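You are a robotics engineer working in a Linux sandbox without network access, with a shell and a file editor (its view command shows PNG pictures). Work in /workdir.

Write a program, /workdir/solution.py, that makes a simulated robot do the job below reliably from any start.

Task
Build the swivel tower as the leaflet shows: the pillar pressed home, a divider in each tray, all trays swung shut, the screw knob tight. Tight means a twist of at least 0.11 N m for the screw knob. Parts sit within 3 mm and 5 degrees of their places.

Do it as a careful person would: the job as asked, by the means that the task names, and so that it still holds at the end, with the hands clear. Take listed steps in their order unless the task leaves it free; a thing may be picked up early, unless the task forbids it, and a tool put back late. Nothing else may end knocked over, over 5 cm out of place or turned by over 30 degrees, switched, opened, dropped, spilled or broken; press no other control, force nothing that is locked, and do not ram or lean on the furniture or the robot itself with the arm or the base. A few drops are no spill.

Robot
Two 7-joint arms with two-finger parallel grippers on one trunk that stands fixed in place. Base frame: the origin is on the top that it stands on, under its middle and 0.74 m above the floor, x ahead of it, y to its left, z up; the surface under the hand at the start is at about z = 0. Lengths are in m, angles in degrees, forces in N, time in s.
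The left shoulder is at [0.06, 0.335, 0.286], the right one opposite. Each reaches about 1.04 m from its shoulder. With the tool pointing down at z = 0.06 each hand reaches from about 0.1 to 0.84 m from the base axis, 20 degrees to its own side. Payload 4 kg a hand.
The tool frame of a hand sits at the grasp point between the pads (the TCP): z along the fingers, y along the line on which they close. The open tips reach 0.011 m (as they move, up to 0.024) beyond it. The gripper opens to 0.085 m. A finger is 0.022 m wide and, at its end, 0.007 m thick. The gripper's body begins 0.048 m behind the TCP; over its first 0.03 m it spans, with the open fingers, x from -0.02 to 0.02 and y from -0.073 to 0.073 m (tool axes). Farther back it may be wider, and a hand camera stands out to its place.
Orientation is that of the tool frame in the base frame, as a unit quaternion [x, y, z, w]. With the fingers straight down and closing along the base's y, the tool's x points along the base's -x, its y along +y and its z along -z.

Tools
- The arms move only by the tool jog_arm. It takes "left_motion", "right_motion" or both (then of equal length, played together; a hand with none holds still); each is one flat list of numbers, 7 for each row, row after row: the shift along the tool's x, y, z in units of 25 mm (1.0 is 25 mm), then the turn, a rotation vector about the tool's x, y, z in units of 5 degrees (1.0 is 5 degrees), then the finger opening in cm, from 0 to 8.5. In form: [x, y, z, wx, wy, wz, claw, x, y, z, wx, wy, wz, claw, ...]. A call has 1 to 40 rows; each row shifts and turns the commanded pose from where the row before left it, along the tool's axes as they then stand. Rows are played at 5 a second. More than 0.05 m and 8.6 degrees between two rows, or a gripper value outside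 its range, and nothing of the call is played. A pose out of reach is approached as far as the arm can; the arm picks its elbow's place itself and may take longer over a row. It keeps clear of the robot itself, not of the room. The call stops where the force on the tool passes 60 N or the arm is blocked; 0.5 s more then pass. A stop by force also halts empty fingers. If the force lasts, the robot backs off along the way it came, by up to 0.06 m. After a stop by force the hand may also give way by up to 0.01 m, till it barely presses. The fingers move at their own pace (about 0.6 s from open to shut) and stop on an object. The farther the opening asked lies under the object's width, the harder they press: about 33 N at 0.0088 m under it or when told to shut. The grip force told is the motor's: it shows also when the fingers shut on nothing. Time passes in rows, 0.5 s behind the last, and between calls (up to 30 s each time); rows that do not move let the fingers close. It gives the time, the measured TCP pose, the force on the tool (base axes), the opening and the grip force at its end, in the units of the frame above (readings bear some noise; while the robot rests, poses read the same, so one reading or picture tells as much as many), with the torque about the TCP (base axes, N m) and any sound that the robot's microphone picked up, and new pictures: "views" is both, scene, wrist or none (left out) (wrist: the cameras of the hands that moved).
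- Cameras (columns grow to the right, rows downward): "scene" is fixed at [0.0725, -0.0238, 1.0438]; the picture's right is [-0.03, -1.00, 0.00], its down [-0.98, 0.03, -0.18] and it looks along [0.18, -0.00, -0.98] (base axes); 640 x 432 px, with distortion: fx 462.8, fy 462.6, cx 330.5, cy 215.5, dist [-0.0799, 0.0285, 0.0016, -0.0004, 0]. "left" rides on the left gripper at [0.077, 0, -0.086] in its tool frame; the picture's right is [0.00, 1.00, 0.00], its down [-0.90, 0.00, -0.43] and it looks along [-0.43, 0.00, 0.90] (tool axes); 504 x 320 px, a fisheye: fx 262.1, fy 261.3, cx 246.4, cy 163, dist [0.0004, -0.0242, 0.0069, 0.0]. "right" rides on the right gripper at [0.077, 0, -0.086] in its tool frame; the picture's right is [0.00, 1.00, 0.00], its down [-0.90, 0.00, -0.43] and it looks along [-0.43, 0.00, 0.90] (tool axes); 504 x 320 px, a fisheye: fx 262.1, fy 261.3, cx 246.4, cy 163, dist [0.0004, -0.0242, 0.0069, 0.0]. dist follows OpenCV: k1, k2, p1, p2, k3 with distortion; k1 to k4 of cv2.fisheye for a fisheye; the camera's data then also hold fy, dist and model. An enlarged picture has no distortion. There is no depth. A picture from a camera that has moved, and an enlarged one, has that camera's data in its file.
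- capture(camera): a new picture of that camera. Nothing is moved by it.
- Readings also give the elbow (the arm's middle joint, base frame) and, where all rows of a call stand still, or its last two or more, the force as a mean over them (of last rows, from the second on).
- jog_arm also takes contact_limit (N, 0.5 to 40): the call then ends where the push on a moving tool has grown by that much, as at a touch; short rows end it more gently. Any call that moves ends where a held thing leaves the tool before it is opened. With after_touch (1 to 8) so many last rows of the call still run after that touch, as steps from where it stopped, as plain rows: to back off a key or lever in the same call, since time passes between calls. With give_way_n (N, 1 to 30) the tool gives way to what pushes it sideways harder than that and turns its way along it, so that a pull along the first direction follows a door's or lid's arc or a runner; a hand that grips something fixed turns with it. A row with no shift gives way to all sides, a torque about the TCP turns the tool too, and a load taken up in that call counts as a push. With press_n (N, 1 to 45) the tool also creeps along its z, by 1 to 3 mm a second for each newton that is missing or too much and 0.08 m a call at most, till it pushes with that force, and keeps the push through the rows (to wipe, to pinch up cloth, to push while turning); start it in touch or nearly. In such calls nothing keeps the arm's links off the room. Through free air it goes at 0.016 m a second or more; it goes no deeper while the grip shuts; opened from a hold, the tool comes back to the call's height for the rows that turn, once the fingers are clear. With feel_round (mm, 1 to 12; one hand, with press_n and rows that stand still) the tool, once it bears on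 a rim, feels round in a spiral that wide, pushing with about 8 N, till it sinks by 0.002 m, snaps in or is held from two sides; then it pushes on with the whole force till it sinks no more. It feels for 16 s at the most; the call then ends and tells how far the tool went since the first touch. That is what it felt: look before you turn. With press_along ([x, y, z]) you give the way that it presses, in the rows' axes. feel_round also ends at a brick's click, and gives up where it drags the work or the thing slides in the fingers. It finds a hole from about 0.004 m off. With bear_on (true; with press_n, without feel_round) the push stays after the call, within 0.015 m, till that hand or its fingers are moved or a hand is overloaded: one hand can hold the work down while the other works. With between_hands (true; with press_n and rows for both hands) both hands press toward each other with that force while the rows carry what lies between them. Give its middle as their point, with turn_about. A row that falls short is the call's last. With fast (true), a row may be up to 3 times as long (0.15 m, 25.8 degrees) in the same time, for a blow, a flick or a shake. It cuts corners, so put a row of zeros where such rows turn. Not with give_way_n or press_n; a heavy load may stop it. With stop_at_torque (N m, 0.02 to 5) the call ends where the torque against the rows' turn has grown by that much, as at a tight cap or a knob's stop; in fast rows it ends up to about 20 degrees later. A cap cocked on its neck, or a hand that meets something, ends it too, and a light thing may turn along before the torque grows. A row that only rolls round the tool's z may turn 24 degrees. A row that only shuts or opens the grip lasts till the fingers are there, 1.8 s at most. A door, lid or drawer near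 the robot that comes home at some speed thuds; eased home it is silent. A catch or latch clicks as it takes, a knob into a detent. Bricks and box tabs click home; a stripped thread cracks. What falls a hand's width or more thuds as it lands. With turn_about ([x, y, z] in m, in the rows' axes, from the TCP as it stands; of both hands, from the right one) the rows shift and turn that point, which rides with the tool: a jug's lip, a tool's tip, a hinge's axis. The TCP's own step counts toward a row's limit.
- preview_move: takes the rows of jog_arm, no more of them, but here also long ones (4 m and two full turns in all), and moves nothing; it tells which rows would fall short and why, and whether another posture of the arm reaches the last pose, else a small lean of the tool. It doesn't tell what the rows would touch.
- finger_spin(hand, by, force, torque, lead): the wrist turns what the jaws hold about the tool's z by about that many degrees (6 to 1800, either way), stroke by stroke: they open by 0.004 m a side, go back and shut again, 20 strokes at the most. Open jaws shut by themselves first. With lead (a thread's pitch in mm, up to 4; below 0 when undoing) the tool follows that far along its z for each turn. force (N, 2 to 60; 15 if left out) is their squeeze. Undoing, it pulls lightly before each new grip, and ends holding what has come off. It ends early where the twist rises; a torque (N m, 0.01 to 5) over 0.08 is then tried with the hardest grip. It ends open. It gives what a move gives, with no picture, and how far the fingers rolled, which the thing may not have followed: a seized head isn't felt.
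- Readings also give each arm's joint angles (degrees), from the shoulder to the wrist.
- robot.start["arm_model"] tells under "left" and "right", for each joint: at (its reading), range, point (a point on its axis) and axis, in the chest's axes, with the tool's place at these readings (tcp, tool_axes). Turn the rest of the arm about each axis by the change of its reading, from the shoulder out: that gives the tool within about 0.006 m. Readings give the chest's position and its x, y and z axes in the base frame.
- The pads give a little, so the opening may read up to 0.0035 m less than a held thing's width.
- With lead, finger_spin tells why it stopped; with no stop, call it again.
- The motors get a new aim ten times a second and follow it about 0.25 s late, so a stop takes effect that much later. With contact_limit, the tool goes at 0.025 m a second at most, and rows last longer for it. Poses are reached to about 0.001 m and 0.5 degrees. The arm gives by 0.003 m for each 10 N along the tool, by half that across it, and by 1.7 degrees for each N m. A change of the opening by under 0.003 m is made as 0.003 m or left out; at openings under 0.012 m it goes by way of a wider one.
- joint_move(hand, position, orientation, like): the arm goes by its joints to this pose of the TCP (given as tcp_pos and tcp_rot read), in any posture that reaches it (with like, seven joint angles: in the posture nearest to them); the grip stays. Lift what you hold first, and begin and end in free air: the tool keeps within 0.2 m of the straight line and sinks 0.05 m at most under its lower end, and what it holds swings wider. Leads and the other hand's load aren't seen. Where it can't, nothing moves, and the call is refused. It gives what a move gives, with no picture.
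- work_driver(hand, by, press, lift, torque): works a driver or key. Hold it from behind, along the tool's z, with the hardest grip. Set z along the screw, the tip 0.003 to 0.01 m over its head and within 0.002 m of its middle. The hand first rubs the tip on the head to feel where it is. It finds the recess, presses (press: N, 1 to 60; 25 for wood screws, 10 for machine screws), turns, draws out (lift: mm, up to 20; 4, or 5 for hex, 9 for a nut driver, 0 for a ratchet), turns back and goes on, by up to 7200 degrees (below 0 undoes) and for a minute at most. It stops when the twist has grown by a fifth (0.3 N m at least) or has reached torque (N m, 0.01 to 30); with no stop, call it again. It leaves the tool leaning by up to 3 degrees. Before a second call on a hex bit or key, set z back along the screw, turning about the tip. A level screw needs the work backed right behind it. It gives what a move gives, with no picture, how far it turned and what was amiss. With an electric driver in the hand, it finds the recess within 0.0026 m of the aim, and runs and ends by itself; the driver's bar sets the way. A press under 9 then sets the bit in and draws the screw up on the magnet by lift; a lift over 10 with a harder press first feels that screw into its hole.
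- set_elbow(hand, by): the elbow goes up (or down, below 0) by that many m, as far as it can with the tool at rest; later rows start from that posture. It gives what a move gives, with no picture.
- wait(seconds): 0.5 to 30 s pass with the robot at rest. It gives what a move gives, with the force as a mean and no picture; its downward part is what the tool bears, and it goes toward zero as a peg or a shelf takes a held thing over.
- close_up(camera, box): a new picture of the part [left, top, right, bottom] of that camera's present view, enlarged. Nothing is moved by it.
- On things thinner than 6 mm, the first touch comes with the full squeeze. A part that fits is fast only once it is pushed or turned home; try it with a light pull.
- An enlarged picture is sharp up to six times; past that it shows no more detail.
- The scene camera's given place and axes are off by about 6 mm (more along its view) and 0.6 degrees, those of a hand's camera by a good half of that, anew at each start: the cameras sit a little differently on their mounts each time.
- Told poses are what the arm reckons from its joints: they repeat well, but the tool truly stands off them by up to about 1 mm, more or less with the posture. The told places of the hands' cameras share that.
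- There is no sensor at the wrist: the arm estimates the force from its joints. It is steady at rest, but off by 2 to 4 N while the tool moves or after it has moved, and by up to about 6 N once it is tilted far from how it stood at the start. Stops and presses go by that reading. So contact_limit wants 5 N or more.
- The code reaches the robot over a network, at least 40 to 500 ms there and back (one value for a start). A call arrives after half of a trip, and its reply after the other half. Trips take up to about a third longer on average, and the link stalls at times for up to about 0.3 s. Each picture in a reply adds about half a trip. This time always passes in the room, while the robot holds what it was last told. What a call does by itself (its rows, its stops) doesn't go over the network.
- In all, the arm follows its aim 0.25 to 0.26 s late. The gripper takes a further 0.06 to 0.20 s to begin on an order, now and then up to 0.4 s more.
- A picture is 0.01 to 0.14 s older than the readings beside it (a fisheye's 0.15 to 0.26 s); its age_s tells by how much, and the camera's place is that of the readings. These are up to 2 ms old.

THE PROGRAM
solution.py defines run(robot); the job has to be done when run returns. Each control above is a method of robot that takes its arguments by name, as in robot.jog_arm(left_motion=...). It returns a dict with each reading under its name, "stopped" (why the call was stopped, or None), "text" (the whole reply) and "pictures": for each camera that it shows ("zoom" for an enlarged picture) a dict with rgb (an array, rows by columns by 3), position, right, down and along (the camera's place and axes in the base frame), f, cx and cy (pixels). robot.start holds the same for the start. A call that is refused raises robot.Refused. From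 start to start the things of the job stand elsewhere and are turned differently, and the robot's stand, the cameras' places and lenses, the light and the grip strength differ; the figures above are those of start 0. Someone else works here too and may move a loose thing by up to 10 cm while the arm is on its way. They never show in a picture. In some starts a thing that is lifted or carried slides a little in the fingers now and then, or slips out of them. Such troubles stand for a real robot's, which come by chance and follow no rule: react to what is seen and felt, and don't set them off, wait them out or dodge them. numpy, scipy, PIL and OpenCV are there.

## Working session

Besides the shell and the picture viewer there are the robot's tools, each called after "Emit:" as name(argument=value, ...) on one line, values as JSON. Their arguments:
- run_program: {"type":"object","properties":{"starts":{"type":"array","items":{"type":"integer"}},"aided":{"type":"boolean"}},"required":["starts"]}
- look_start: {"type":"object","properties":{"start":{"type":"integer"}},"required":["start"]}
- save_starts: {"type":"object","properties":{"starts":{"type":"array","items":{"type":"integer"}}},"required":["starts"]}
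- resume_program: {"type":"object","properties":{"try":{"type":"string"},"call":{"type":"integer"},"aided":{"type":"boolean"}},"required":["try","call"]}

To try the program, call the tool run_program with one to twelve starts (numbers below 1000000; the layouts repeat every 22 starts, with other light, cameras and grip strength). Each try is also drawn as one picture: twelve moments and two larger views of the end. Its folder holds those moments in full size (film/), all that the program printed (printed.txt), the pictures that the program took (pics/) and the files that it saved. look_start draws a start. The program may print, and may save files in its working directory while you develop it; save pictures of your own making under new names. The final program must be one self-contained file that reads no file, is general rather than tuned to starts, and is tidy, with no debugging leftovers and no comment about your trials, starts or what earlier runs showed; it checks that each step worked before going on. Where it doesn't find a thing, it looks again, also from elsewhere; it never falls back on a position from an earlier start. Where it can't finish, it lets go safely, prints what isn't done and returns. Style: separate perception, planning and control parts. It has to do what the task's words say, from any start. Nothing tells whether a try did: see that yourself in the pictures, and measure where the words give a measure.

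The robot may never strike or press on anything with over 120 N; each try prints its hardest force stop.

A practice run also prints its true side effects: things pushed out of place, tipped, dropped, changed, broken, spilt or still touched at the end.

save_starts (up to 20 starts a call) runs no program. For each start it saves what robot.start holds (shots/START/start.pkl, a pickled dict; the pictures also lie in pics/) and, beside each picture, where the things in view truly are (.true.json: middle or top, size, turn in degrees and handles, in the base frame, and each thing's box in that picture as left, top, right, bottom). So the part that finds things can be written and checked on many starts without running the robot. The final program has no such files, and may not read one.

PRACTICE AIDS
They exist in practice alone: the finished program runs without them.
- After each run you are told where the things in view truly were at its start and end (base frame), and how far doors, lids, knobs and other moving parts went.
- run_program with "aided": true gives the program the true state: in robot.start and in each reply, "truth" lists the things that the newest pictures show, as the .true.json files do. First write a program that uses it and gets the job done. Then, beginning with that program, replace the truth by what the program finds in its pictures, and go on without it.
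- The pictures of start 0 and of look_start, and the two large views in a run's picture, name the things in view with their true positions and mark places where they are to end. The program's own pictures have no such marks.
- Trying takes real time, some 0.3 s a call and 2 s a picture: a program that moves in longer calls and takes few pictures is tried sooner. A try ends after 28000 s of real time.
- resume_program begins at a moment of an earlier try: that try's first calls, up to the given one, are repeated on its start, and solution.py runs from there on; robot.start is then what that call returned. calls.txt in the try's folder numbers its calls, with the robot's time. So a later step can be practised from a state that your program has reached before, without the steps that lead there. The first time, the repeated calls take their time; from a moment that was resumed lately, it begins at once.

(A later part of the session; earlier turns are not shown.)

```bash
cd /workdir; sed -n 1,360p src/60_job.py
```

```text
# ======================================================================================
# The job
# ======================================================================================

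@dataclass
class Hold:
    """A part in a hand."""
    arm: Arm
    shape: Shape
    grip: Grip          # as it was planned
    tool: np.ndarray    # the tool's pose in the part's frame, as last measured
    failures: int = 0

    @property
    def body(self):
        return Body(self.shape, self.arm.pose @ inv(self.tool))


class Job:
    """Works through the leaflet, looking before and checking after each step."""
    ATTEMPTS = 20
    CARRY = STUD_TOP + 25 * MM    # above this height a part is clear of the tower
    SETTLE = 4.5 * MM             # fingers may meet what a part lies on this far above their goal
    SKIM = 2.5 * MM               # a tray swings freely if the hand stays this far above its goal
    THREAD_ANGLE = 360 * (THREAD_START - THREAD_END) / THREAD_PITCH
    DITHER = ((0, 0), (0, 0), (0, 0), (1, 0), (-1, 0), (0, 1), (0, -1))    # mm, fit after fit

    def __init__(self, robot):
        self.robot, self.steps = robot, leaflet()
        self.arms = {side: Arm(robot, side) for side in ("left", "right")}
        self.planner = Planner({side: arm.chain for side, arm in self.arms.items()})
        self.scene, self.hold, self.working = Scene(), None, None
        self.step, self.dither, self.chosen = self.steps[0], None, None
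        self.troubles = (Trouble, robot.Refused, np.linalg.LinAlgError, cv2.error)
        self.last_seen, self.pressed, self.screwed = {}, False, 0.0

    def run(self):
        try:
            self.survey()
            for step in self.steps:
                self.persist(step, self.add)
            self.persist(self.steps[-1], self.tighten)
            print("The tower is built.")
        except Exception as error:    # whatever it is, the hands must let go safely
            missing = [step.name for step in self.steps if step.name not in self.scene.built]
            print(f"Stopped: {error!r}. Not done: {', '.join([*missing, 'tightening'])}.")
        self.withdraw()

    def persist(self, step, action):
        """Tries an action until it works, backing off after each failure."""
        self.step, self.dither = step, itertools.cycle(self.DITHER)
        self.planner.shunned, self.planner.blamed = [], []
        for _ in range(self.ATTEMPTS):
            try:
                return action(step)
            except self.troubles as trouble:
                print(f"{step.name}: {trouble}")
                self.planner.blamed.append(self.chosen)
            with contextlib.suppress(*self.troubles):
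                self.back_off(step)
        raise Defeat(f"the {step.name} would not go into its place")

    def add(self, step):
        """Adds a part to the tower."""
        if self.hold and (self.hold.failures > 1 or self.hold.grip not in step.kind.grips):
            self.put_away(step)
        if not self.hold:
            self.fetch(step)
        if self.hold:
            self.fit(step, self.align(step) @ spot_at(*next(self.dither), 0))
            if not self.look_at_seat(step):
                raise Trouble("it is not seen in its place")
        if step.name not in self.scene.built:
            raise Trouble("it does not sit right")

    # Finding things -------------------------------------------------------------------

    def survey(self):
        """Looks over the bench with both hands, and learns how their cameras sit."""
        arms = list(self.arms.values())
        views = [arm.view(arm.lens) for arm in arms]
        paths, way = {}, {arm: np.copysign(1, arm.chain.roll(arm.pose)) for arm in arms}
        for arm in arms:
            out = np.array([0.31, arm.pose[1, 3]]) - arm.chain.shoulder[:2]
            out[0] = max(out[0], np.sqrt(max(0.3 ** 2 - out[1] ** 2, 0)))
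            spot = arm.chain.upright([*arm.chain.shoulder[:2] + out, 0.37], 120 * way[arm])
            paths[arm] = glide(arm.aim, spot)
        for _ in range(3):
            follow_together(self.robot, paths)
            views += [arm.glance() for arm in arms]
            paths = {arm: [arm.aim @ turn_z(-way[arm] * angle) for angle in range(20, 121, 20)]
                     for arm in arms}
        for arm in arms:
            pictures = [view.picture for view in views if view.mount is arm.mount]
            calibrate_on_pads(pictures, arm.eye, arm.mount, arm.gap)
        sides = [view.pose[1, 3] for view in views]
        region, mounts = [(-0.06, min(sides) - 0.25), (0.72, max(sides) + 0.35)], [a.mount for a in arms]
        refine(Finder(views, region).rims(), views, (6, 6, 0, 0, 0, 0), mounts=mounts,
               doubts=(3, 2, 1.2, 0.7, 0.4))
        finder, scene = Finder(views, region), self.scene
        middle = shift(0.35, np.mean(sides))
        found = {name: finder.find(name) or self.look_for(name, middle)
                 for name in ("foot", "pillar", "rack")}
        scene.foot, stand = found["foot"].pose, found["pillar"].pose
        scene.fixed["stand"] = Body(STAND, stand)
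        scene.loose["pillar"] = Body(PILLAR, stand @ shift(z=STAND_TOP))
        scene.set_rack(found["rack"], [s.name for s in self.steps if s.kind is DIVIDER_KIND])
        self.planner.set_bench(scene.bench(), finder.board(scene.bench() @ BOARD_AT))
        for step in self.steps:
            self.last_seen[step.name] = middle
            body = step.name not in scene.loose and finder.find(step.name)
            if body:
                scene.loose[step.name] = body

    def recognise(self, name, views, near, reach):
        """A thing that some views show within `reach` of a place, or None."""
        solids = self.scene.solids(name) if name != "foot" else self.scene.on_table()
        region = [near[:2, 3] - reach - 0.07, near[:2, 3] + reach + 0.07]
        finder = Finder(views, region, solids + self.load())
        if name == "foot" and self.scene.foot is not None:
            return (finder.foot(self.scene.tower().shape)
                    or finder.foot(self.scene.tower(bare=True).shape))
        return finder.find(name)

    def look_round(self, spot, points=None):
        """Views from above a place with the hand rolled three ways; of some points, close ones."""
        point = self.planner.vantage(spot)
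        arms = [self.hold.arm] if self.hold else self.arms.values()
        arm = min(arms, key=lambda arm: arm.chain.strain(arm.chain.upright(point, 0))
                  + 0.5 * (arm is not self.working))
        way, views = np.copysign(1, arm.chain.roll(arm.pose)), []
        for roll in (110, 0, -110):
            route = self.route(arm, arm.chain.upright(point, way * roll))
            if route:
                self.take(arm, route)
                views.append(arm.glance() if points is None else arm.close_up(points, 20))
        return views

    def look_for(self, name, near):
        """Looks for the foot, the stand or the rack."""
        for spot in lookouts(near, 0.25)[:12]:
            views = self.look_round(spot)
            body = views and self.recognise(name, views, spot, 0.22)
            if body:
                return body
        raise Defeat(f"the {name} is nowhere to be seen")

    def search(self, step):
        """Finds a part however it lies, starting where it was last seen."""
        name, shape, scene = step.name, step.kind.shape, self.scene

        def strays(spot, points, reach, *poses):
            views = self.look_round(spot, points)
            if len(views) < 2:
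                return []
            return scene.strays(name, shape, views, self.planner.bench, spot, reach, poses)

        if (self.working and apart(self.working.pose, scene.seat(step)) < 0.06
                and apart(self.last_seen[name], scene.seat(step)) < 0.015
                and self.look_at_seat(step)):
            return
        for spot in lookouts(self.last_seen[name], 0.16)[:40]:
            for guess in strays(spot, place(spot, arc(125, 20)[:, :3]), 0.12):
                for body in strays(guess.pose @ shape.middle(), guess.skin(), 0.08, guess.pose):
                    return self.note(step, body)
        raise Defeat(f"the {name} is nowhere to be seen")

    def note(self, step, body):
        """Notes a part as built if it sits in its place, and else as loose.

        A tray may be left ajar, for it is shut by its divider.  A divider needs its tray shut:
        closely at first, and after some failures as far as the task asks.
        """
        scene, seat = self.scene, self.scene.foot @ step.seat
        off = min((inv(seat @ turn_z(angle)) @ body.pose for angle in step.kind.turns),
                  key=lambda off: abs(yaw_of(off)))
        ajar = (step.kind is DIVIDER_KIND and yaw_of(scene.built[scene.open_tray()].pose)
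                > min(1.5 + 0.4 * len(self.planner.blamed), 2.7))
        if (self.pressed and norm(off[:3, 3]) < step.kind.leeway and tilt_of(off) < 3.5
                and abs(yaw_of(off)) < 8 and not ajar):
            angle = yaw_of(off) if step.kind is TRAY_KIND else 0
            scene.built[step.name] = Body(body.shape, swung(angle) @ step.seat)
            scene.loose.pop(step.name, None)
        else:
            scene.loose[step.name] = body
            if has_fallen(body.pose) and apart(body.pose, scene.foot) > 0.14:
                scene.pass_over(step.name)    # there will be more room round it later

    def look_again(self, arm, step):
        """Finds a part anew from just above it; tells whether it is about where it was."""
        name, before = step.name, self.scene.loose.pop(step.name)
        self.last_seen[name] = before.pose
        body, solids = Body(before.shape, before.pose), self.scene.solids()
        view = arm.close_up(before.skin(), 25)
        if (step.kind is DIVIDER_KIND and tilt_of(body.pose) < 45
                and fit_divider(body, view, solids, (4, 9, 0, 0, 0, 2.4)) > 0.25):
            there = True
            count_crests([body], [view])
        elif has_fallen(before.pose) or step.kind is DIVIDER_KIND:
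            body.pose = before.pose
            there = has_fallen(before.pose) and fit_fallen(name, body, view, solids)
        elif step.kind.turns == ANY_TURN:
            there = fit_on_table(body, [view], solids, 7, 0) > 0.5
        else:
            there = fit_turnable(body, [view], solids) > 0.6
        if not there:
            movable = step.kind in (TRAY_KIND, LID_KIND, KNOB_KIND) and not has_fallen(before.pose)
            body = movable and self.recognise(name, [arm.glance()], before.pose, 0.11)
        if body:
            self.scene.loose[name] = body
        return there and norm(rotation_vector(inv(before.pose) @ body.pose)) < np.radians(8)

    # Getting about --------------------------------------------------------------------

    def load(self):
        """The solids of the part that is held."""
        return self.hold.body.solids() if self.hold else []

    def postures(self):
        return {side: (arm.joints, arm.aim) for side, arm in self.arms.items()}

    def obstacles(self, arm):
        """The things on the table, and the other hand if that holds a part."""
        if self.hold and self.hold.arm is not arm:
            return self.scene.solids() + self.load() + hand_at(self.hold.arm.pose, self.hold.arm.gap)
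        return self.scene.solids()

    def route(self, arm, pose, dip=0.0):
        hold = self.hold
        load = place(inv(hold.tool), hold.shape.skin()) if hold and hold.arm is arm else ()
        return self.planner.route(arm.side, arm.joints, arm.aim, pose, self.obstacles(arm), load, dip)

    def take(self, arm, route):
        self.make_room(arm, route.balls, 0.02)
        self.working = arm
        arm.take(route)

    def travel(self, arm, *poses, dip=0.0):
        """Goes to the first of some poses to which there is a free way."""
        route = next(filter(None, (self.route(arm, pose, dip) for pose in poses)), None)
        if route is None:
            raise Trouble(f"the {arm.side} arm has no free way")
        self.take(arm, route)

    def make_room(self, arm, balls, margin):
        """Moves the other arm away if it is idle and near the room that this one needs."""
        other = self.arms[opposite(arm.side)]
        if ball_gap(balls, other.balls()) < margin:
            idle = not (self.hold and self.hold.arm is other)
            route = idle and self.planner.parking(other.side, other.joints, other.aim,
                                                  self.obstacles(other), balls, arm.balls())
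            if route:
                other.take(route)
            elif ball_gap(balls, other.balls()) < 0:
                raise Trouble(f"the {other.side} arm cannot get out of the way")

    def watch(self, arm, pose, body):
        """Goes to the pose near a given one from which the camera sees the most of a body."""
        load = [solid.moved(inv(arm.pose)) for solid in self.load()]
        site = Site(pose, self.scene.solids(), 0)

        def loss(spot):
            camera = arm.camera(spot)
            eye = place(inv(body.pose), camera.pose[:3, 3])
            points = place(body.pose, body.shape.samples(eye)[:, :3])
            seen = camera.visible(points, body.solids() + [solid.moved(spot) for solid in load])
            return (apart(spot, pose) - seen.mean()
                    + 0.05 * min(self.planner.effort(arm.side, site, spot, arm.gap), 20))

        back, aside = (unit(pose[:3, k] * [-1, -1, 0]) for k in (0, 1))
        spots = sorted((shift(*x * back + y * aside) @ pose
                        for x in (0, 0.035, 0.07) for y in (0, 0.04, -0.04)), key=loss)
        self.travel(arm, *spots[:3], pose)

    # Fetching a part ------------------------------------------------------------------

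    def seat_site(self, step):
        return Site(self.scene.seat(step), self.scene.solids(step.name), step.lift)

    def plan(self, step):
        """How to take a part, and whether it can go straight to its seat in that grip."""
        kind, planner, arms, seat = step.kind, self.planner, self.postures(), self.seat_site(step)
        pose = self.scene.loose[step.name].pose
        source = Site(shift(z=self.SETTLE * has_fallen(pose)) @ pose, seat.things, planner.HOVER)
        fitting = [] if kind is KNOB_KIND and has_fallen(pose) else kind.grips
        direct = planner.transfer(kind, source, seat, arms, planner.picks(source, arms, fitting))
        if direct and (direct.cost < 4 or kind in (PILLAR_KIND, DIVIDER_KIND)):
            return direct, True
        picks = planner.picks(source, arms, kind.grips + kind.spare)
        cost, first = planner.relay(kind, source, planner.stops(kind, seat.things, seat, arms), arms,
                                    [pick for pick in picks if pick.grip.lean < 60])
        if direct and direct.cost < cost + 1:
            return direct, True
        first = first or planner.transfer(kind, source, None, arms, picks)
        if first is None:
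            if not self.scene.pass_over(step.name):
                del self.scene.loose[step.name]
                self.last_seen[step.name] = pose
            raise Trouble("no hand can get at it")
        return first, False

    def fetch(self, step):
        """Takes a part in a grip that suits its seat, unless it turns out to sit there."""
        for _ in range(6):
            if step.name not in self.scene.loose:
                self.search(step)
            if step.name in self.scene.built:
                return
            transfer, direct = self.plan(step)
            arm, grip, self.chosen = self.arms[transfer.side], transfer.grip, transfer.side
            self.make_room(arm, transfer.balls, 0.09)
            arm.claw = grip.opening
            low = self.scene.loose[step.name].pose @ grip.pose
            self.travel(arm, shift(z=self.planner.HOVER) @ low, dip=self.planner.HOVER)
            if self.look_again(arm, step):
                self.pick_up(arm, step, grip)
                if direct:
                    return
                self.put_away(step)
        raise Trouble("it keeps getting away")

    def close_on(self, arm, body, grip, way):
        """Closes a hand on a part, coming in against a direction; gives the hold."""
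        goal = body.pose @ grip.pose
        arm.move(shift(*0.022 * way) @ goal)
        if arm.reach(goal) and norm((arm.pose - goal)[:3, 3]) > self.SETTLE:
            self.planner.shunned.append(goal)
            raise Trouble("the fingers met something on their way")
        arm.set_jaws(0)
        if not arm.holds(grip):
            self.planner.shunned.append(goal)
            raise Trouble(f"the fingers closed to {arm.gap / MM:.1f} mm")
        return Hold(arm, body.shape, grip, inv(body.pose) @ arm.aim)

    def pick_up(self, arm, step, grip):
        body = self.scene.loose[step.name]
        self.hold = self.close_on(arm, body, grip, way_out(body.pose @ grip.pose))
        del self.scene.loose[step.name]
        on_tower = apart(body.pose, self.scene.foot) < 0.06
        arm.reach(shift(z=max(0.016, on_tower * (step.entry - body.pose[2, 3]))) @ arm.aim)
        arm.rise(0.03)
        self.check_hold()

    def check_hold(self):
        if not self.hold.arm.holds(self.hold.grip):
            raise Trouble("it is not held as it should be")

    def measure_hold(self, step, *points):
        """Looks closely at the held part; gives its pose, or None, and the view."""
        hold = self.hold
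        shape = hold.shape if hold.grip in step.kind.grips else LOOKS[hold.shape].shape
        pivot = hold.tool @ shift(z=finger_reach(hold.grip.width) - 5 * MM)
        body = Body(shape, hold.body.pose, pivot)
        view = hold.arm.close_up(np.vstack([body.skin(), *points]))
        return body.pose if fit_in_hand(body, view) else None, view

    def update_hold(self, step):
        """Notes how the held part sits in the fingers now, if that shows; gives that grip."""
```

```bash
cd /workdir; sed -n 361,710p src/60_job.py
```

```text
        hold, pose = self.hold, self.measure_hold(step)[0]
        if pose is not None:
            hold.tool = inv(pose) @ hold.arm.pose
        return replace(hold.grip, pose=hold.tool)

    def put_away(self, step, passes=3):
        """Stands the held part on the table, if need be after passing it from hand to hand.

        Where that cannot be done, the part is laid down as it is.
        """
        kind, planner, things = step.kind, self.planner, self.scene.solids()
        stops = planner.stops(kind, things, self.seat_site(step), self.postures())
        while True:
            side, grip = self.hold.arm.side, self.update_hold(step)
            poses = planner.landings(kind, side, grip, stops)[:10]
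            way = (not poses and passes > 0 and self.hold.failures < 3
                   and planner.handover(kind, side, grip, stops, self.postures(), things))
            if not way:
                return self.set_down(step, poses + planner.layings(kind, side, grip, things))
            self.hand_over(step, way)
            passes -= 1

    def hand_over(self, step, way):
        """Passes the held part to the other hand."""
        hold, giver, taker = self.hold, self.hold.arm, self.arms[way.side]
        back = shift(z=-self.planner.STANDOFF)
        self.travel(giver, way.target @ hold.tool)
        taker.claw = way.grip.opening
        self.travel(taker, way.target @ way.grip.pose @ back)
        self.update_hold(step)
        try:
            self.hold = self.close_on(taker, hold.body, way.grip, -taker.aim[:3, 2])
        finally:
            idle, grip = (taker, way.grip) if self.hold is hold else (giver, hold.grip)
            idle.set_jaws(grip.opening)
            idle.move(idle.aim @ back, 0.02)
        self.check_hold()
        self.make_room(taker, taker.balls(), 0.12)

    def set_down(self, step, poses):
        """Puts the held part down at the first of some poses to which there is a free way."""
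        hold, arm = self.hold, self.hold.arm
        self.travel(arm, *(shift(z=0.03) @ pose @ hold.tool for pose in poses), dip=0.03)
        pose = shift(z=-0.03) @ arm.aim @ inv(hold.tool)
        arm.reach(shift(z=-MM) @ pose @ hold.tool, 4 * MM)
        self.release(step)
        self.scene.loose[step.name] = tidied(Body(hold.shape, pose))

    def release(self, step):
        hold = self.hold
        self.last_seen[step.name], self.hold = hold.body.pose, None
        hold.arm.set_jaws(hold.grip.width + 9 * MM)
        hold.arm.rise(0.03, 0.01)

    # Fitting a part -------------------------------------------------------------------

    def over_seat(self, step):
        """The tool's pose with the held part on its seat, turned as is easiest."""
        arm, site = self.hold.arm, self.seat_site(step)
        poses = [site.pose @ turn_z(angle) @ self.hold.tool for angle in step.kind.turns]
        roll, weight = (-75, 1 / 60) if step.kind is KNOB_KIND else (arm.chain.roll(arm.aim), 1 / 600)
        efforts = [self.planner.effort(arm.side, site, pose, self.hold.grip.opening)
                   + weight * abs(arm.chain.roll(pose) - roll) for pose in poses]
        if min(efforts) == np.inf:
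            self.put_away(step)
            raise Trouble("its place is out of reach with this grip")
        return poses[int(np.argmin(efforts))]

    def sight_tower(self, step):
        """Brings the held part above the tower and finds the tower there; gives the view."""
        arm, scene = self.hold.arm, self.scene
        for _ in range(3):
            high = shift(z=self.CARRY - step.seat[2, 3]) @ self.over_seat(step)
            self.watch(arm, high, scene.tower())
            self.check_hold()
            view, noted = arm.glance(), scene.foot
            view.cover += self.load()
            scene.track(view)
            if scene.refit([view], [], (0, 0, 0.05)):
                return view
            scene.foot = noted
            moved = self.recognise("foot", [view], noted, 0.11) or self.look_for("foot", noted)
            scene.foot = levelled(moved.pose)
        raise Trouble("the tower is not plainly seen")

    def has_tipped(self, step):
        """Whether the held part has been tipped by what it met, unless the pillar hides it."""
        hold, pillar = self.hold, Body(PILLAR, self.scene.foot @ self.steps[0].seat)
        eye, body = hold.arm.camera(hold.arm.pose).pose[:3, 3], hold.body
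        if np.any([solid.hides(eye, body.skin()) for solid in pillar.solids()], 0).mean() > 0.3:
            return False
        pose = self.measure_hold(step)[0]
        return pose is None or tilt_of(inv(body.pose) @ pose) > 3

    def align(self, step):
        """Measures the held part against the tower; gives the tool's pose that seats it."""
        hold, arm, scene = self.hold, self.hold.arm, self.scene
        overview = self.sight_tower(step)
        seat = self.over_seat(step)
        spin = inv(scene.seat(step)) @ seat @ inv(hold.tool)
        self.travel(arm, shift(z=step.lift + 3 * MM) @ seat, dip=step.lift + 3 * MM)
        pose, view = self.measure_hold(step, place(scene.seat(step), (0, 0, step.lift - 0.015)))
        if pose is None:
            raise Trouble("it is not plainly seen in the hand")
        hold.tool = inv(pose) @ arm.pose
        view.cover += self.load()
        scene.refit([overview, view], [], (*step.seat[:2, 3], step.entry))
        return scene.seat(step) @ spin @ hold.tool

    def fit(self, step, seat):
        """Brings the held part to its seat; `seat` is the tool's pose there."""
        {PILLAR_KIND: self.press_pillar, TRAY_KIND: self.thread_tray, LID_KIND: self.lower_lid,
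         DIVIDER_KIND: self.slot_divider, KNOB_KIND: self.start_knob}[step.kind](step, seat)

    @staticmethod
    def poise(arm, pose):
        """Holds the tool as exactly as can be at a pose in free air."""
        arm.move(pose)
        if norm(arm.aim[:3, 3] - pose[:3, 3]) > 0.3 * MM:
            arm.move(pose)

    def short_of(self, seat):
        """How far the tool stands above a pose."""
        return self.hold.arm.pose[2, 3] - seat[2, 3]

    def press_pillar(self, step, seat):
        arm = self.hold.arm
        self.poise(arm, shift(z=step.lift - 3 * MM) @ seat)
        arm.heard = ""
        arm.reach(shift(z=-MM) @ seat, 3 * MM)
        if self.short_of(seat) > 6 * MM:
            arm.press(20, 1, feel_round=4)
        for force in (26, 36):
            if "snap" not in arm.heard and self.short_of(seat) < 6 * MM:
                arm.press(force, 2.4)
        if "snap" not in arm.heard and self.short_of(seat) > 0:
            raise Trouble("it did not snap home")
        self.pressed = True
        self.release(step)

    def thread_tray(self, step, seat):
        """Lowers a tray down the rod, a little open, and swings it shut."""
        arm, frame = self.hold.arm, seat @ inv(self.hold.tool)

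        def at(angle, height):
            return frame @ swung(angle, height) @ self.hold.tool

        self.poise(arm, at(5, step.lift - 3 * MM))
        caught = arm.reach(at(5, ROD_SHOULDER - 13 * MM - step.seat[2, 3]), 3 * MM)
        if caught or self.has_tipped(step):
            raise Trouble("its sleeve caught on the rod")
        if arm.reach(at(5, self.SKIM)) and self.short_of(seat) > 2 * self.SKIM:
            raise Trouble("it stuck on the rod")
        arm.feel([*(at(angle, self.SKIM) for angle in (4, 3, 2, 1, 0, 0)), at(0, MM)])
        self.release(step)

    def slot_divider(self, step, seat):
        """Puts a divider in with one end first, and swings its tray shut by it."""
        arm, site = self.hold.arm, self.seat_site(step)
        held = inv(site.pose) @ seat

        def at(x, z, tilt=0):
            return site.pose @ spot_at(x, 0, z) @ turn_y(tilt) @ held

        end = min((-1, 1), key=lambda end: 0.4 * end
                  + self.planner.crowding(at(0, 21, 4 * end), arm.gap, site.things))
        self.poise(arm, at(-1.8 * end, 27, 4 * end))
        way = [(-1.8, 24, 4), (-1.8, 21, 4), (-1.8, 21, 4), (0.9, 21, 4), (0.9, 21, 4),
               (0.9, 19.5, 2), (0.6, 17, 0), *((0, z, 0) for z in (14, 11, 8, 5, 2.5, 0.5))]
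        touched = arm.feel([at(x * end, z, tilt * end) for x, z, tilt in way])
        opened = self.find_grooves(site, held) if touched else 0
        if self.has_tipped(step):
            raise Trouble("it met something above its place")
        shut = self.scene.foot @ swung(-0.5) @ step.seat @ spot_at(-1.3 - 0.9 * opened, 0, 0) @ held
        up, over = (raised(pose, seat[2, 3] + self.SKIM) for pose in (arm.aim, shut))
        arm.feel([up, *glide(up, over, MM, 1), over, shift(z=0.5 * MM) @ shut])
        self.release(step)

    def find_grooves(self, site, held):
        """Tries a divider that stopped in its tray a little turned and aside, till it sinks.

        Gives the angle by which the tray has proved to be farther open than was thought.
        """
        arm, seat = self.hold.arm, site.pose @ held
        if self.short_of(seat) < 16 * MM:
            arm.reach(shift(z=0.5 * MM) @ seat, 2.5 * MM)
        tries, yaw = [(0, 2), (0, -2), (1.2, 0), (-1.2, 0), (0, 3.6)], 0
        while self.short_of(seat) > 3 * MM:
            if not tries or self.short_of(seat) > 16 * MM:
                raise Trouble("it met something above its place")
            y, yaw = tries.pop(0)
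            arm.feel([site.pose @ spot_at(0, y, z) @ turn_z(yaw) @ held
                      for z in (16, 16, 14, 12, 9, 6, 3, 0.5, 0.5)])
        return max(yaw, 0)

    def lower_lid(self, step, seat):
        arm = self.hold.arm
        self.poise(arm, shift(z=step.lift - 3 * MM) @ seat)
        touched = arm.reach(shift(z=-0.5 * MM) @ seat, 2.5 * MM)
        if (touched and self.short_of(seat) > 3 * MM) or self.has_tipped(step):
            raise Trouble("it met something above its place")
        self.release(step)

    def start_knob(self, step, seat):
        """Sets the knob on its thread and gives it a first turn."""
        arm = self.hold.arm
        self.poise(arm, shift(z=step.lift - 3 * MM) @ seat)
        arm.reach(shift(z=-2 * MM) @ seat, 2 * MM)
        if self.short_of(seat) > 1.6 * MM:
            arm.press(8, 1, feel_round=3)
        if self.short_of(seat) > 1.6 * MM:
            raise Trouble("it did not go onto its thread")
        angle = self.roll_range(arm)[1] - arm.chain.roll(arm.pose)
        self.screwed += angle
        try:
            arm.twist(levelled(arm.pose @ inv(self.hold.tool)), angle, 6)
        finally:
            self.release(step)

    def look_at_seat(self, step):
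        """Looks for a part at its seat from the hand above it; tells whether it shows there."""
        arm, scene = self.working, self.scene
        left = yaw_of(inv(scene.seat(step)) @ self.last_seen[step.name])
        spin = turn_z(min(step.kind.turns, key=lambda angle: abs(wrap(angle - left))))
        high = raised(shift(z=0.02) @ arm.aim, self.CARRY + 0.02)
        for roll in (0, 60, -60):
            body = Body(step.kind.shape, scene.seat(step) @ spin)
            if step.name in scene.built or (roll and not self.route(arm, high @ turn_z(roll))):
                continue
            self.watch(arm, high @ turn_z(roll), body)
            view = arm.close_up(np.vstack([body.skin(), scene.tower().skin()]))
            scene.track(view, body.solids(), (0, -8) if step.kind is KNOB_KIND else (0,))
            scene.refit([view], body.solids(), step.seat[:3, 3])
            body.pose, solids = scene.seat(step) @ spin, scene.tower().solids()
            if step.kind is DIVIDER_KIND:
                there = fit_divider(body, view, solids, (2, 3, 4, 0, 0, 4.8)) > 0.25
            else:
                there = fit_in_tower(body, [view], solids) > 0.45
            if there:
                self.note(step, body)
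        return step.name in scene.built or step.name in scene.loose

    # Tightening the knob --------------------------------------------------------------

    def roll_range(self, arm):
        """How far the tool can roll each way over the knob; makes room for that."""
        *ends, balls = self.planner.roll_range(arm.side, arm.joints, arm.aim, TURNING_GRIP.opening,
                                               self.scene.solids("knob"))
        self.make_room(arm, balls, 0.02)
        return ends

    def over_knob(self, arm, axis, roll, height=0.0):
        """The tool's pose round the knob, as far as that has been screwed down."""
        level = max(THREAD_START - THREAD_PITCH * self.screwed / 360, THREAD_END)
        return arm.chain.upright((axis @ shift(z=level + height) @ TURNING_GRIP.pose)[:3, 3], roll)

    def tighten(self, step):
        """Screws the knob down until the tower gives way, or the fingers slip in three grips.

        The hand keeps turning round one axis, so that its strokes do not walk the tower along.
        """
        if step.name not in self.scene.built:
            self.add(step)
        arm, axis, firm = self.working, levelled(self.scene.foot @ ROD), 0
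        arm.claw = TURNING_GRIP.opening
        self.travel(arm, *(self.over_knob(arm, axis, roll, 0.03) for roll in (0, -60, 60)), dip=0.03)
        arm.move(self.over_knob(arm, axis, arm.chain.roll(arm.aim), 6 * MM))
        first, last = self.roll_range(arm)
        while firm < 3:
            if self.screwed > 1.6 * self.THREAD_ANGLE or last - first < 40:
                raise Trouble("it does not get tight")
            if apart(axis, self.scene.foot @ ROD) > 3.5 * MM:
                axis = levelled(self.scene.foot @ ROD)
            arm.roll_to(first)
            self.poise(arm, self.over_knob(arm, axis, first))
            arm.set_jaws(0)
            if arm.gap < 12 * MM:
                del self.scene.built[step.name]
                self.screwed = 0.0
            if not arm.holds(TURNING_GRIP):
                raise Trouble(f"the fingers closed to {arm.gap / MM:.1f} mm")
            sign = self.stroke(arm, last)
            firm = sign and firm + sign
            arm.set_jaws(TURNING_GRIP.width + 12 * MM)
            arm.rise(9 * MM)

    def stroke(self, arm, last):
        """Turns the knob up to a roll, by small steps near the thread's end.

        The hand presses down with half of what the pads can bear, so that neither the tower nor
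        the fingers give way before the twist is well over what is asked for.  Gives 3 if the
        tower turned all the same, and 1 if in a small step the fingers slipped and sank or the
        wrist felt a hard twist, which may have other causes than a tight knob.
        """
        scene, force = self.scene, float(np.clip(0.37 * arm.squeeze, 7, 12))
        arm.press(force, 1.2)
        while (room := last - arm.chain.roll(arm.pose)) > 12:
            to_go = self.THREAD_ANGLE - 50 - self.screwed
            angle, start, noted = min(room, max(to_go, 14)), arm.pose, scene.foot
            stopped = arm.twist(levelled(start), angle, force)
            self.screwed += arm.chain.roll(arm.pose) - arm.chain.roll(start)
            scene.track(arm.glance(), turns=range(0, -33, -8))
            if yaw_of(inv(noted) @ scene.foot) < -3 - angle / 20:
                return 3
            if stopped or start[2, 3] - arm.pose[2, 3] > (1.4 + angle / 120) * MM:
                return int(to_go < 14)
        return 0

    # When something goes wrong --------------------------------------------------------

    def back_off(self, step):
        """Lifts the working hand clear, with the part if it still has it."""
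        hold = self.hold
        arm = hold.arm if hold else self.working
        if arm is None:
            return
        arm.play([arm.aim] * 2)
        if hold and arm.gap > 0.4 * hold.grip.width:
            hold.failures += 1
            height = self.CARRY - hold.body.pose[2, 3]
        else:
            if hold:
                self.last_seen[step.name], self.hold = hold.body.pose, None
            arm.set_jaws(max(arm.claw, arm.gap + 12 * MM if arm.claw == 0 else 0))
            height = min(0.05, self.CARRY + 0.05 - arm.pose[2, 3])
        if height > 0:
            arm.reach(shift(z=min(height, 0.03)) @ arm.aim)
            arm.rise(max(height - 0.03, 0))

    def withdraw(self):
        """Puts down what is held and takes the hands clear."""
        try:
            if self.hold:
                self.put_away(self.step, passes=0)
            for arm in self.arms.values():
                if arm.aim[2, 3] < 0.26:
                    arm.move(raised(arm.aim, 0.26))
        except self.troubles as trouble:
            print(f"While withdrawing: {trouble}")


def run(robot):
    Job(robot).run()
```

```bash
cd /workdir; cat src/40_planning.py | sed -n 1,400p
```

```text
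# ======================================================================================
# Planning
# ======================================================================================

@dataclass(eq=False)
class Grip:
    """A way to hold a part."""
    pose: np.ndarray    # of the tool, in the part's frame
    width: float        # the opening that holds the part
    opening: float      # the opening that goes round it
    cost: float

    @property
    def lean(self):
        """How far the tool leans when the part is upright."""
        return 180 - tilt_of(self.pose)


@dataclass(eq=False)
class Kind:
    """A kind of part: its shape and the ways to hold it."""
    shape: Shape
    grips: list                 # those in which it can be fitted
    spare: list                 # those that only serve to set it upright after a fall
    turns: tuple = (0,)         # turns about its z that leave it the same
    leeway: float = 2.5 * MM    # how far from its seat it may be seen to sit


@dataclass
class Step:
    """A step of the leaflet: a part, its seat in the tower, and the height where it enters."""
    name: str
    kind: Kind
    seat: np.ndarray
    entry: float

    @property
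    def lift(self):
        """How far above its seat the part is clear of the tower."""
        return self.entry - self.seat[2, 3] + 7 * MM


def pinch(at, lean, depth, width, room, cost=0.0):
    """A grip that closes along the y of a frame, with the tips `depth` beyond its origin.

    The tool comes down along the frame's z, leaning toward its x.  The depth, the part's width
    and the room beside each open finger are in millimetres.
    """
    pose = at @ turn_y(lean) @ shift(z=finger_reach(width * MM) - depth * MM) @ DOWN
    return Grip(pose, width * MM, (width + 2 * room) * MM, cost)


def spot_at(x, y, z):
    return shift(x * MM, y * MM, z * MM)


def both_ways(grips):
    """Grips with the camera on either side."""
    return [replace(grip, pose=grip.pose @ turn_z(roll)) for grip in grips for roll in (0, 180)]


def round_grips(height, depth, width, room, leans, cost=0):
    """Grips from all sides on something round that stands on the part's axis."""
    return both_ways(pinch(spot_at(0, 0, height) @ turn_z(yaw), lean, depth, width, room,
                           cost + min(lean / 25, 2))
                     for lean in leans for yaw in range(0, 360 if lean % 180 else 180, 15))


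def wall_grips():
    """Grips on a tray's wall, clear of its ribs, its handle and its sleeve.

    The best are upright and let the camera look down on the sleeve.
    """
    grips = both_ways(pinch(turn_z(angle - 90) @ spot_at(0, 39.4, 17), lean, 7, 4.5, 6.75)
                      for angle in (-62, -49, -36, 35, 50, 130, 145, 216, 229, 242)
                      for lean in (0, 12, -12, 24, -24, 35, -35))
    return [replace(grip, cost=grip.lean / 25 + 2 * max(-grip.pose[2, 0], 0)
                    + ((inv(grip.pose) @ ROD)[0, 3] < -0.015)) for grip in grips]


def edge_grips():
    """Grips on a divider's top edge; those that lean keep the knuckles off the rod."""
    ways = ((0, 11.5, 0), (16, 11.5, 6), (13, 11.8, 12), (10, 12.7, 17), (6, 14, 24), (0, 15, 30))
    return both_ways(pinch(spot_at(side * offset, 0, height), side * lean, 0, 3, 5.5,
                           lean / 40 + offset / 40)
                     for offset, height, lean in ways for side in (1, -1))


def fallen_divider_grips():
    """Grips across a divider that lies flat, and on its faces from the ends and from below."""
    across = [pinch(spot_at(x, 0, 10) @ turn_x(side * 90), lean, 2 - abs(lean) / 7, 20, 6,
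                    abs(lean) / 15 + (24 - abs(x)) / 20)
              for x in (24, -24, 12, -12, 0) for side in (1, -1) for lean in (0, 18, -18)]
    ends = [pinch(spot_at(side * 28, 0, 10), side * lean, 4, 3, 5.5, 0.5)
            for side in (1, -1) for lean in (55, 90, 125, 155)]
    below = [pinch(spot_at(x, 0, 8), 180, 0, 3, 5.5, 1) for x in (22, -22, 0)]
    return both_ways(across + ends + below)


def face_grips(radius, height, thickness, angles):
    """Grips on both faces of a disc, from its rim."""
    return both_ways(pinch(turn_z(angle) @ spot_at(radius, 0, height) @ turn_y(90) @ turn_z(90),
                           0, 0, thickness, 6, 1) for angle in angles)


def ear_grips(at, depth, width, leans):
    """Grips across something round that stands out from a disc at a frame's x."""
    return both_ways(pinch(at, lean, depth, width, 6, 1.5) for lean in leans)


ANY_TURN = tuple(range(0, 360, 15))
PILLAR_KIND = Kind(
    PILLAR, round_grips(103, 12, 16, 12, (0, 15, 28)),
    round_grips(100, 1, 16, 8, (45, 58)) + round_grips(85, 3, 16, 8, (58,))
    + round_grips(64, 5, 16, 8, (90, 115)) + round_grips(30, 5, 16, 8, (90, 125, 180)),
    ANY_TURN, 8 * MM)
TRAY_KIND = Kind(
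    TRAY, wall_grips(),
    face_grips(26, 12, 24, (-60, -30, 0, 30, 150, 180, 210, 240))
    + ear_grips(spot_at(0, 55, 11) @ turn_z(90), 2, 19, (55, 90, 120, 150, 180)),
    leeway=5 * MM)
DIVIDER_KIND = Kind(DIVIDER, edge_grips(), fallen_divider_grips(), (0, 180), 4 * MM)
LID_KIND = Kind(
    LID, round_grips(18, 8, 17, 9.5, (0,)) + round_grips(19, 4, 17, 9.5, (18, 32)),
    round_grips(20, 0, 17, 8, (52,)) + face_grips(27, 3.5, 7, (-120, -90, -60, -30, 0, 30, 135))
    + ear_grips(spot_at(0, 55, 5) @ turn_z(90), 2, 25, (90, 120, 150, 180))
    + ear_grips(spot_at(-53, 0, 5) @ turn_z(180), 2, 22, (90, 120, 150, 180)))
KNOB_KIND = Kind(
    KNOB, round_grips(15, 7, 28, 8, (0,)),
    round_grips(15, 5, 28, 8, (18, 33)) + round_grips(14, 2, 28, 7, (45, 57))
    + round_grips(5, 0, 18, 7, (180,)) + round_grips(14, 3, 28, 6, (90, 125, 155), cost=2),
    ANY_TURN, 9 * MM)
TURNING_GRIP = KNOB_KIND.grips[0]


def leaflet():
    """The steps of the leaflet, in their order."""
    steps = [Step("pillar", PILLAR_KIND, PEG @ shift(z=FOOT_TOP), PEG_TOP)]
    for level, tray in enumerate(TRAY_HUES):
        base = FOOT_TOP + level * TRAY_HEIGHT
        steps += [Step(tray, TRAY_KIND, shift(z=base), STUD_TOP),
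                  Step(f"divider of the {tray}", DIVIDER_KIND, shift(z=base + TRAY_FLOOR),
                       base + TRAY_HEIGHT)]
    return steps + [Step("lid", LID_KIND, shift(z=LID_SEAT), STUD_TOP),
                    Step("knob", KNOB_KIND, ROD @ shift(z=THREAD_START), STUD_TOP)]


class Chain:
    """The kinematics of one arm."""
    WRIST = 0.3095
    LEAST_ROOM = np.radians([5, 4, 5, 3, 5, 3, 6])    # what each joint keeps from its ends

    def __init__(self, model, chest):
        self.zero, self.limits = np.radians(model["at"]), np.radians(model["range"])
        self.limits[4] = np.radians([-110, 110])    # farther round, the wrist would flip over
        self.refused = []                           # joints that the robot would not swing to
        self.points = place(chest, model["point"])
        self.axes = unit(np.array(model["axis"]) @ chest[:3, :3].T)
        tool = shift(*model["tcp"])
        tool[:3, :3] = Rotation.from_matrix(np.array(model["tool_axes"]).T).as_matrix()
        self.tool = chest @ tool
        self.base, self.shoulder = shift(*self.points[0, :2]), self.points[1]
        self.upper = norm(self.points[3] - self.points[1])
        self.fore = norm(self.points[5] - self.points[3])

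    def forward(self, joints):
        """The tool's pose, the Jacobian and the elbow's place."""
        rotation, offset, points, axes = np.eye(3), np.zeros(3), [], []
        for point, axis, angle in zip(self.points, self.axes, joints - self.zero):
            points.append(rotation @ point + offset)
            axes.append(rotation @ axis)
            rotation = rotation @ cv2.Rodrigues(axis * angle)[0]
            offset = points[-1] - rotation @ point
        pose = shift(*offset)
        pose[:3, :3] = rotation
        pose = pose @ self.tool
        return pose, np.c_[np.cross(axes, pose[:3, 3] - points), axes].T, points[3]

    def solve(self, joints, pose, free=1.0, rounds=6):
        """The nearest joints that reach a pose, moving only the free ones, and the elbow's place."""
        for _ in range(rounds):
            now, jacobian, elbow = self.forward(joints)
            jacobian = jacobian * free
            turned = cv2.Rodrigues(pose[:3, :3] @ now[:3, :3].T)[0].ravel()
            error = np.r_[pose[:3, 3] - now[:3, 3], turned]
            step = jacobian.T @ np.linalg.solve(jacobian @ jacobian.T + 1e-5 * np.eye(6), error)
            joints = joints + step / max(1, 2 * abs(step).max())
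            if norm(error) < 0.01:
                return joints, elbow
        return None, None

    def follow(self, joints, poses):
        """The joints along a path, moved as little as can be, as the arm does it.

        Returns the last joints and the elbow's places, or None if a joint nears its end.
        """
        least, elbows = np.minimum(self.LEAST_ROOM, self.room(joints) - 0.01), []
        for pose in poses:
            joints, elbow = self.solve(joints, pose)
            if joints is None or (self.room(joints) < least).any():
                return None
            elbows.append(elbow)
        return joints, np.array(elbows)

    def natural(self, pose, swivel):
        """The joints that reach a pose with the elbow up and the third at `swivel`, or None."""
        joints = np.radians([0, 15, swivel, 90, 0, 75, 0])
        have, want = (complex(*(self.wrist(tool) - self.shoulder)[:2])
                      for tool in (self.forward(joints)[0], pose))
        joints[0] = np.angle(want / have) * np.sign(self.axes[0, 2])
        tool, jacobian, _ = self.forward(joints)
        joints[6] = np.radians(yaw_of(inv(tool) @ pose)) * np.sign(jacobian[3:, 6] @ tool[:3, 2])
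        joints = self.solve(joints, pose, np.arange(7) != 2, 20)[0]
        if joints is None:
            return None
        joints = np.radians(wrap(np.degrees(joints)))
        return joints if (self.room(joints) > self.LEAST_ROOM).all() else None

    def room(self, joints):
        return np.minimum(joints - self.limits[:, 0], self.limits[:, 1] - joints)

    def wrist(self, pose):
        return pose[:3, 3] - self.WRIST * pose[:3, 2]

    def forearm(self, pose):
        """The direction of the forearm with the elbow up."""
        out = self.wrist(pose) - self.shoulder
        length = norm(out)
        along = np.clip((length ** 2 + self.fore ** 2 - self.upper ** 2) / (2 * length),
                        -self.fore, self.fore)
        under = unit(out * out[2] - [0, 0, length ** 2])
        return (out / length * along + under * np.sqrt(self.fore ** 2 - along ** 2)) / self.fore

    def elbow(self, pose):
        return self.wrist(pose) - self.fore * self.forearm(pose)

    def roll(self, pose):
        """About the angle of the last joint for a pose: 180 with the camera toward the base."""
        x, y, _ = self.forearm(pose) @ pose[:3, :3]
        return np.degrees(np.arctan2(-y, x))

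    def upright(self, point, roll):
        """The pose that points straight down at a point with the given roll."""
        pose = shift(*point) @ DOWN
        return pose @ turn_z(roll - self.roll(pose))

    def is_easy(self, joints):
        """Whether the elbow is still near its highest place and the shoulder is not wound up."""
        pose, _, elbow = self.forward(joints)
        out = unit(self.wrist(pose) - self.shoulder)
        aside = unit(np.cross([0, 0, 1], out)) @ (elbow - self.shoulder)
        return abs(aside) < 0.17 and abs(joints[2]) < np.radians(80)

    def strain(self, pose):
        """How awkward a pose is with the elbow up: 0 is easy, inf is out of reach."""
        out = self.wrist(pose) - self.shoulder
        length = norm(out)
        if not 0.252 < length < self.upper + self.fore - 0.018:
            return np.inf
        forearm, side = self.forearm(pose), unit(np.cross([0, 0, 1], out))
        ahead, aside, under = np.array([forearm, side, np.cross(side, forearm)]) @ pose[:3, 2]
        bend, twist = np.degrees(np.arctan2([np.hypot(aside, under), abs(aside)], [ahead, under]))
        over = np.maximum([(0.29 - length) / 0.04, (length - 0.66) / 0.05, (bend - 98) / 12,
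                           (32 - bend) / 14, (twist - 70) / 20, (abs(self.roll(pose)) - 140) / 25], 0)
        return np.inf if bend > 113 or twist > 105 else float((over ** 2).sum())

    def balls(self, poses, elbows):
        """Balls (x, y, z, radius) that hold the arm and its hand at each pose of a path."""
        poses, share = np.array(poses), np.linspace(0.2, 1, 5)[:, None, None]
        wrists = poses[:, :3, 3] - self.WRIST * poses[:, :3, 2]
        links = np.vstack([self.shoulder + share * (elbows - self.shoulder),
                           elbows + share * (wrists - elbows)]).reshape(-1, 3)
        hand = np.vstack([place(pose, HAND_BALLS[:, :3]) for pose in poses])
        return np.vstack([np.c_[links, np.full(len(links), 0.05)],
                          np.c_[hand, np.tile(HAND_BALLS[:, 3], len(poses))]])


HAND_BALLS = np.array([(0, 0, -250, 50), (0, 0, -195, 48), (0, 0, -135, 45), (55, 22, -158, 35),
                       (55, -22, -158, 35), (80, 0, -105, 27), (-38, 0, -105, 28), (0, 0, -80, 35),
                       (0, 48, -68, 28), (0, -48, -68, 28), (0, 0, -30, 32), (0, 0, 5, 22)]) * MM


def ball_gap(first, second):
    return (cdist(first[:, :3], second[:, :3]) - first[:, 3:] - second[:, 3]).min()


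def glide(start, end, step=0.048, angle=8.3, extra_roll=0, pivot=None):
    """Poses from one pose to another: in a straight line, or in an arc round `pivot`."""
    axis = np.cross(start[:3, 2], end[:3, 2])
    swing = unit(axis) * np.arctan2(norm(axis), start[:3, 2] @ end[:3, 2])
    roll = yaw_of(inv(turn(swing) @ start) @ end) + extra_roll
    a, b = start[:3, 3], end[:3, 3]
    length = norm(b - a)
    if pivot is not None:
        first, last = complex(*a[:2] - pivot), complex(*b[:2] - pivot)
        length = np.hypot(abs(np.log(last / first)) * max(abs(first), abs(last)), b[2] - a[2])
    count = int(np.ceil(max(1, length / step, np.hypot(roll, np.degrees(norm(swing))) / angle)))
    poses = []
    for t in np.arange(1, count + 1) / count:
        pose = turn(swing * t) @ start @ turn_z(roll * t)
        pose[:3, 3] = a + (b - a) * t
        if pivot is not None:
            spot = first * (last / first) ** t
            pose[:2, 3] = pivot + [spot.real, spot.imag]
        poses.append(pose)
    return poses


def raised(pose, height):
    """The pose, lifted to at least that height."""
    return shift(z=max(height - pose[2, 3], 0)) @ pose


def climb(start, end):
    """The poses straight up or down from one pose to another; none if they are the same."""
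    return glide(start, end) if abs(end[2, 3] - start[2, 3]) > 1e-6 else []


@dataclass
class Route:
    """A way for an arm, the joints at its end and the room that it sweeps.

    A leg is a list of poses for the tool, or one pose with the joints to swing to.
    """
    legs: list
    joints: np.ndarray
    balls: np.ndarray

    def __add__(self, later):
        return Route(self.legs + later.legs, later.joints, np.vstack([self.balls, later.balls]))


@dataclass
class Site:
    """Where a part is taken or put, what stands round it, and from how far above it is reached."""
    pose: np.ndarray
    things: list
    above: float
    crowding: dict = field(default_factory=dict)    # by the tool's pose
    visits: dict = field(default_factory=dict)      # by arm and grip


@dataclass
class Transfer:
    """A way to carry a part: which arm holds it how, and the pose that it is put to."""
    side: str
    grip: Grip
    target: np.ndarray
    cost: float
    balls: np.ndarray = None


def opposite(side):
    return "left" if side == "right" else "right"


def way_out(pose):
    """The steepest direction in which a part slides out between the pads."""
    return unit(np.array([0, 0, 1]) - pose[2, 1] * pose[:3, 1])


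def robot_solids(chains):
    """The fixed parts of the robot: the arms' bases and the camera pole."""
    solids = [cylinder(55, (0, 80)), box((-110, 75), (-30, 30), (0, 125)),
              cylinder(20, (0, 1000)).moved(shift(0.02) @ turn_y(-13))]
    for chain in chains.values():
        solids += [cylinder(50, (0, 200)).moved(chain.base),
                   cylinder(72, (200, 350)).moved(chain.base)]
    return solids


def bench_solids(bench, board):
    """What surrounds the work place, in the frame of the pillar's stand with the rack at -y.

    The leaflet leans behind stand and rack, and is given more room if it was not seen.  A
    neighbour's things and leaflet lie beyond the rack, and walls close the bench at the back
    and at its other end, where one more leaflet leans.
    """
    def leaning(pose, span):
        return box((-5, 150), span, (0, 305)).moved(pose @ turn_y(27))

    solids = [leaning(BOARD_AT, (-830, -390)), box((-230, 60), (-700, -290), (0, 80)),
              cylinder(24, (0, 46), (-80, 345)), box((-250, 250), (430, 800), (0, 40)),
              box((290, 400), (-1500, 1500), (0, 2000)), box((-1000, 400), (800, 900), (0, 2000)),
              box((-1050, -600), (600, 800), (0, 270))]
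    own = leaning(levelled(board.pose), (-216, 216)) if board else leaning(bench @ BOARD_AT, (-240, 260))
    return [own, *(solid.moved(bench) for solid in solids)]


def lookouts(near, spacing):
    """Places to search from, the nearest first: a grid over the bench, and one in its gaps."""
    steps = [step for step in itertools.product(range(-16, 17), repeat=2) if sum(step) % 2 == 0]
    steps.sort(key=lambda step: norm(step) + 3 * (step[0] % 2))
    spots = near[:2, 3] + np.array(steps) * spacing / 2
    return [shift(x, y) for x, y in spots if 0.03 < x < 0.7 and abs(y) < 0.8]


class Planner:
```

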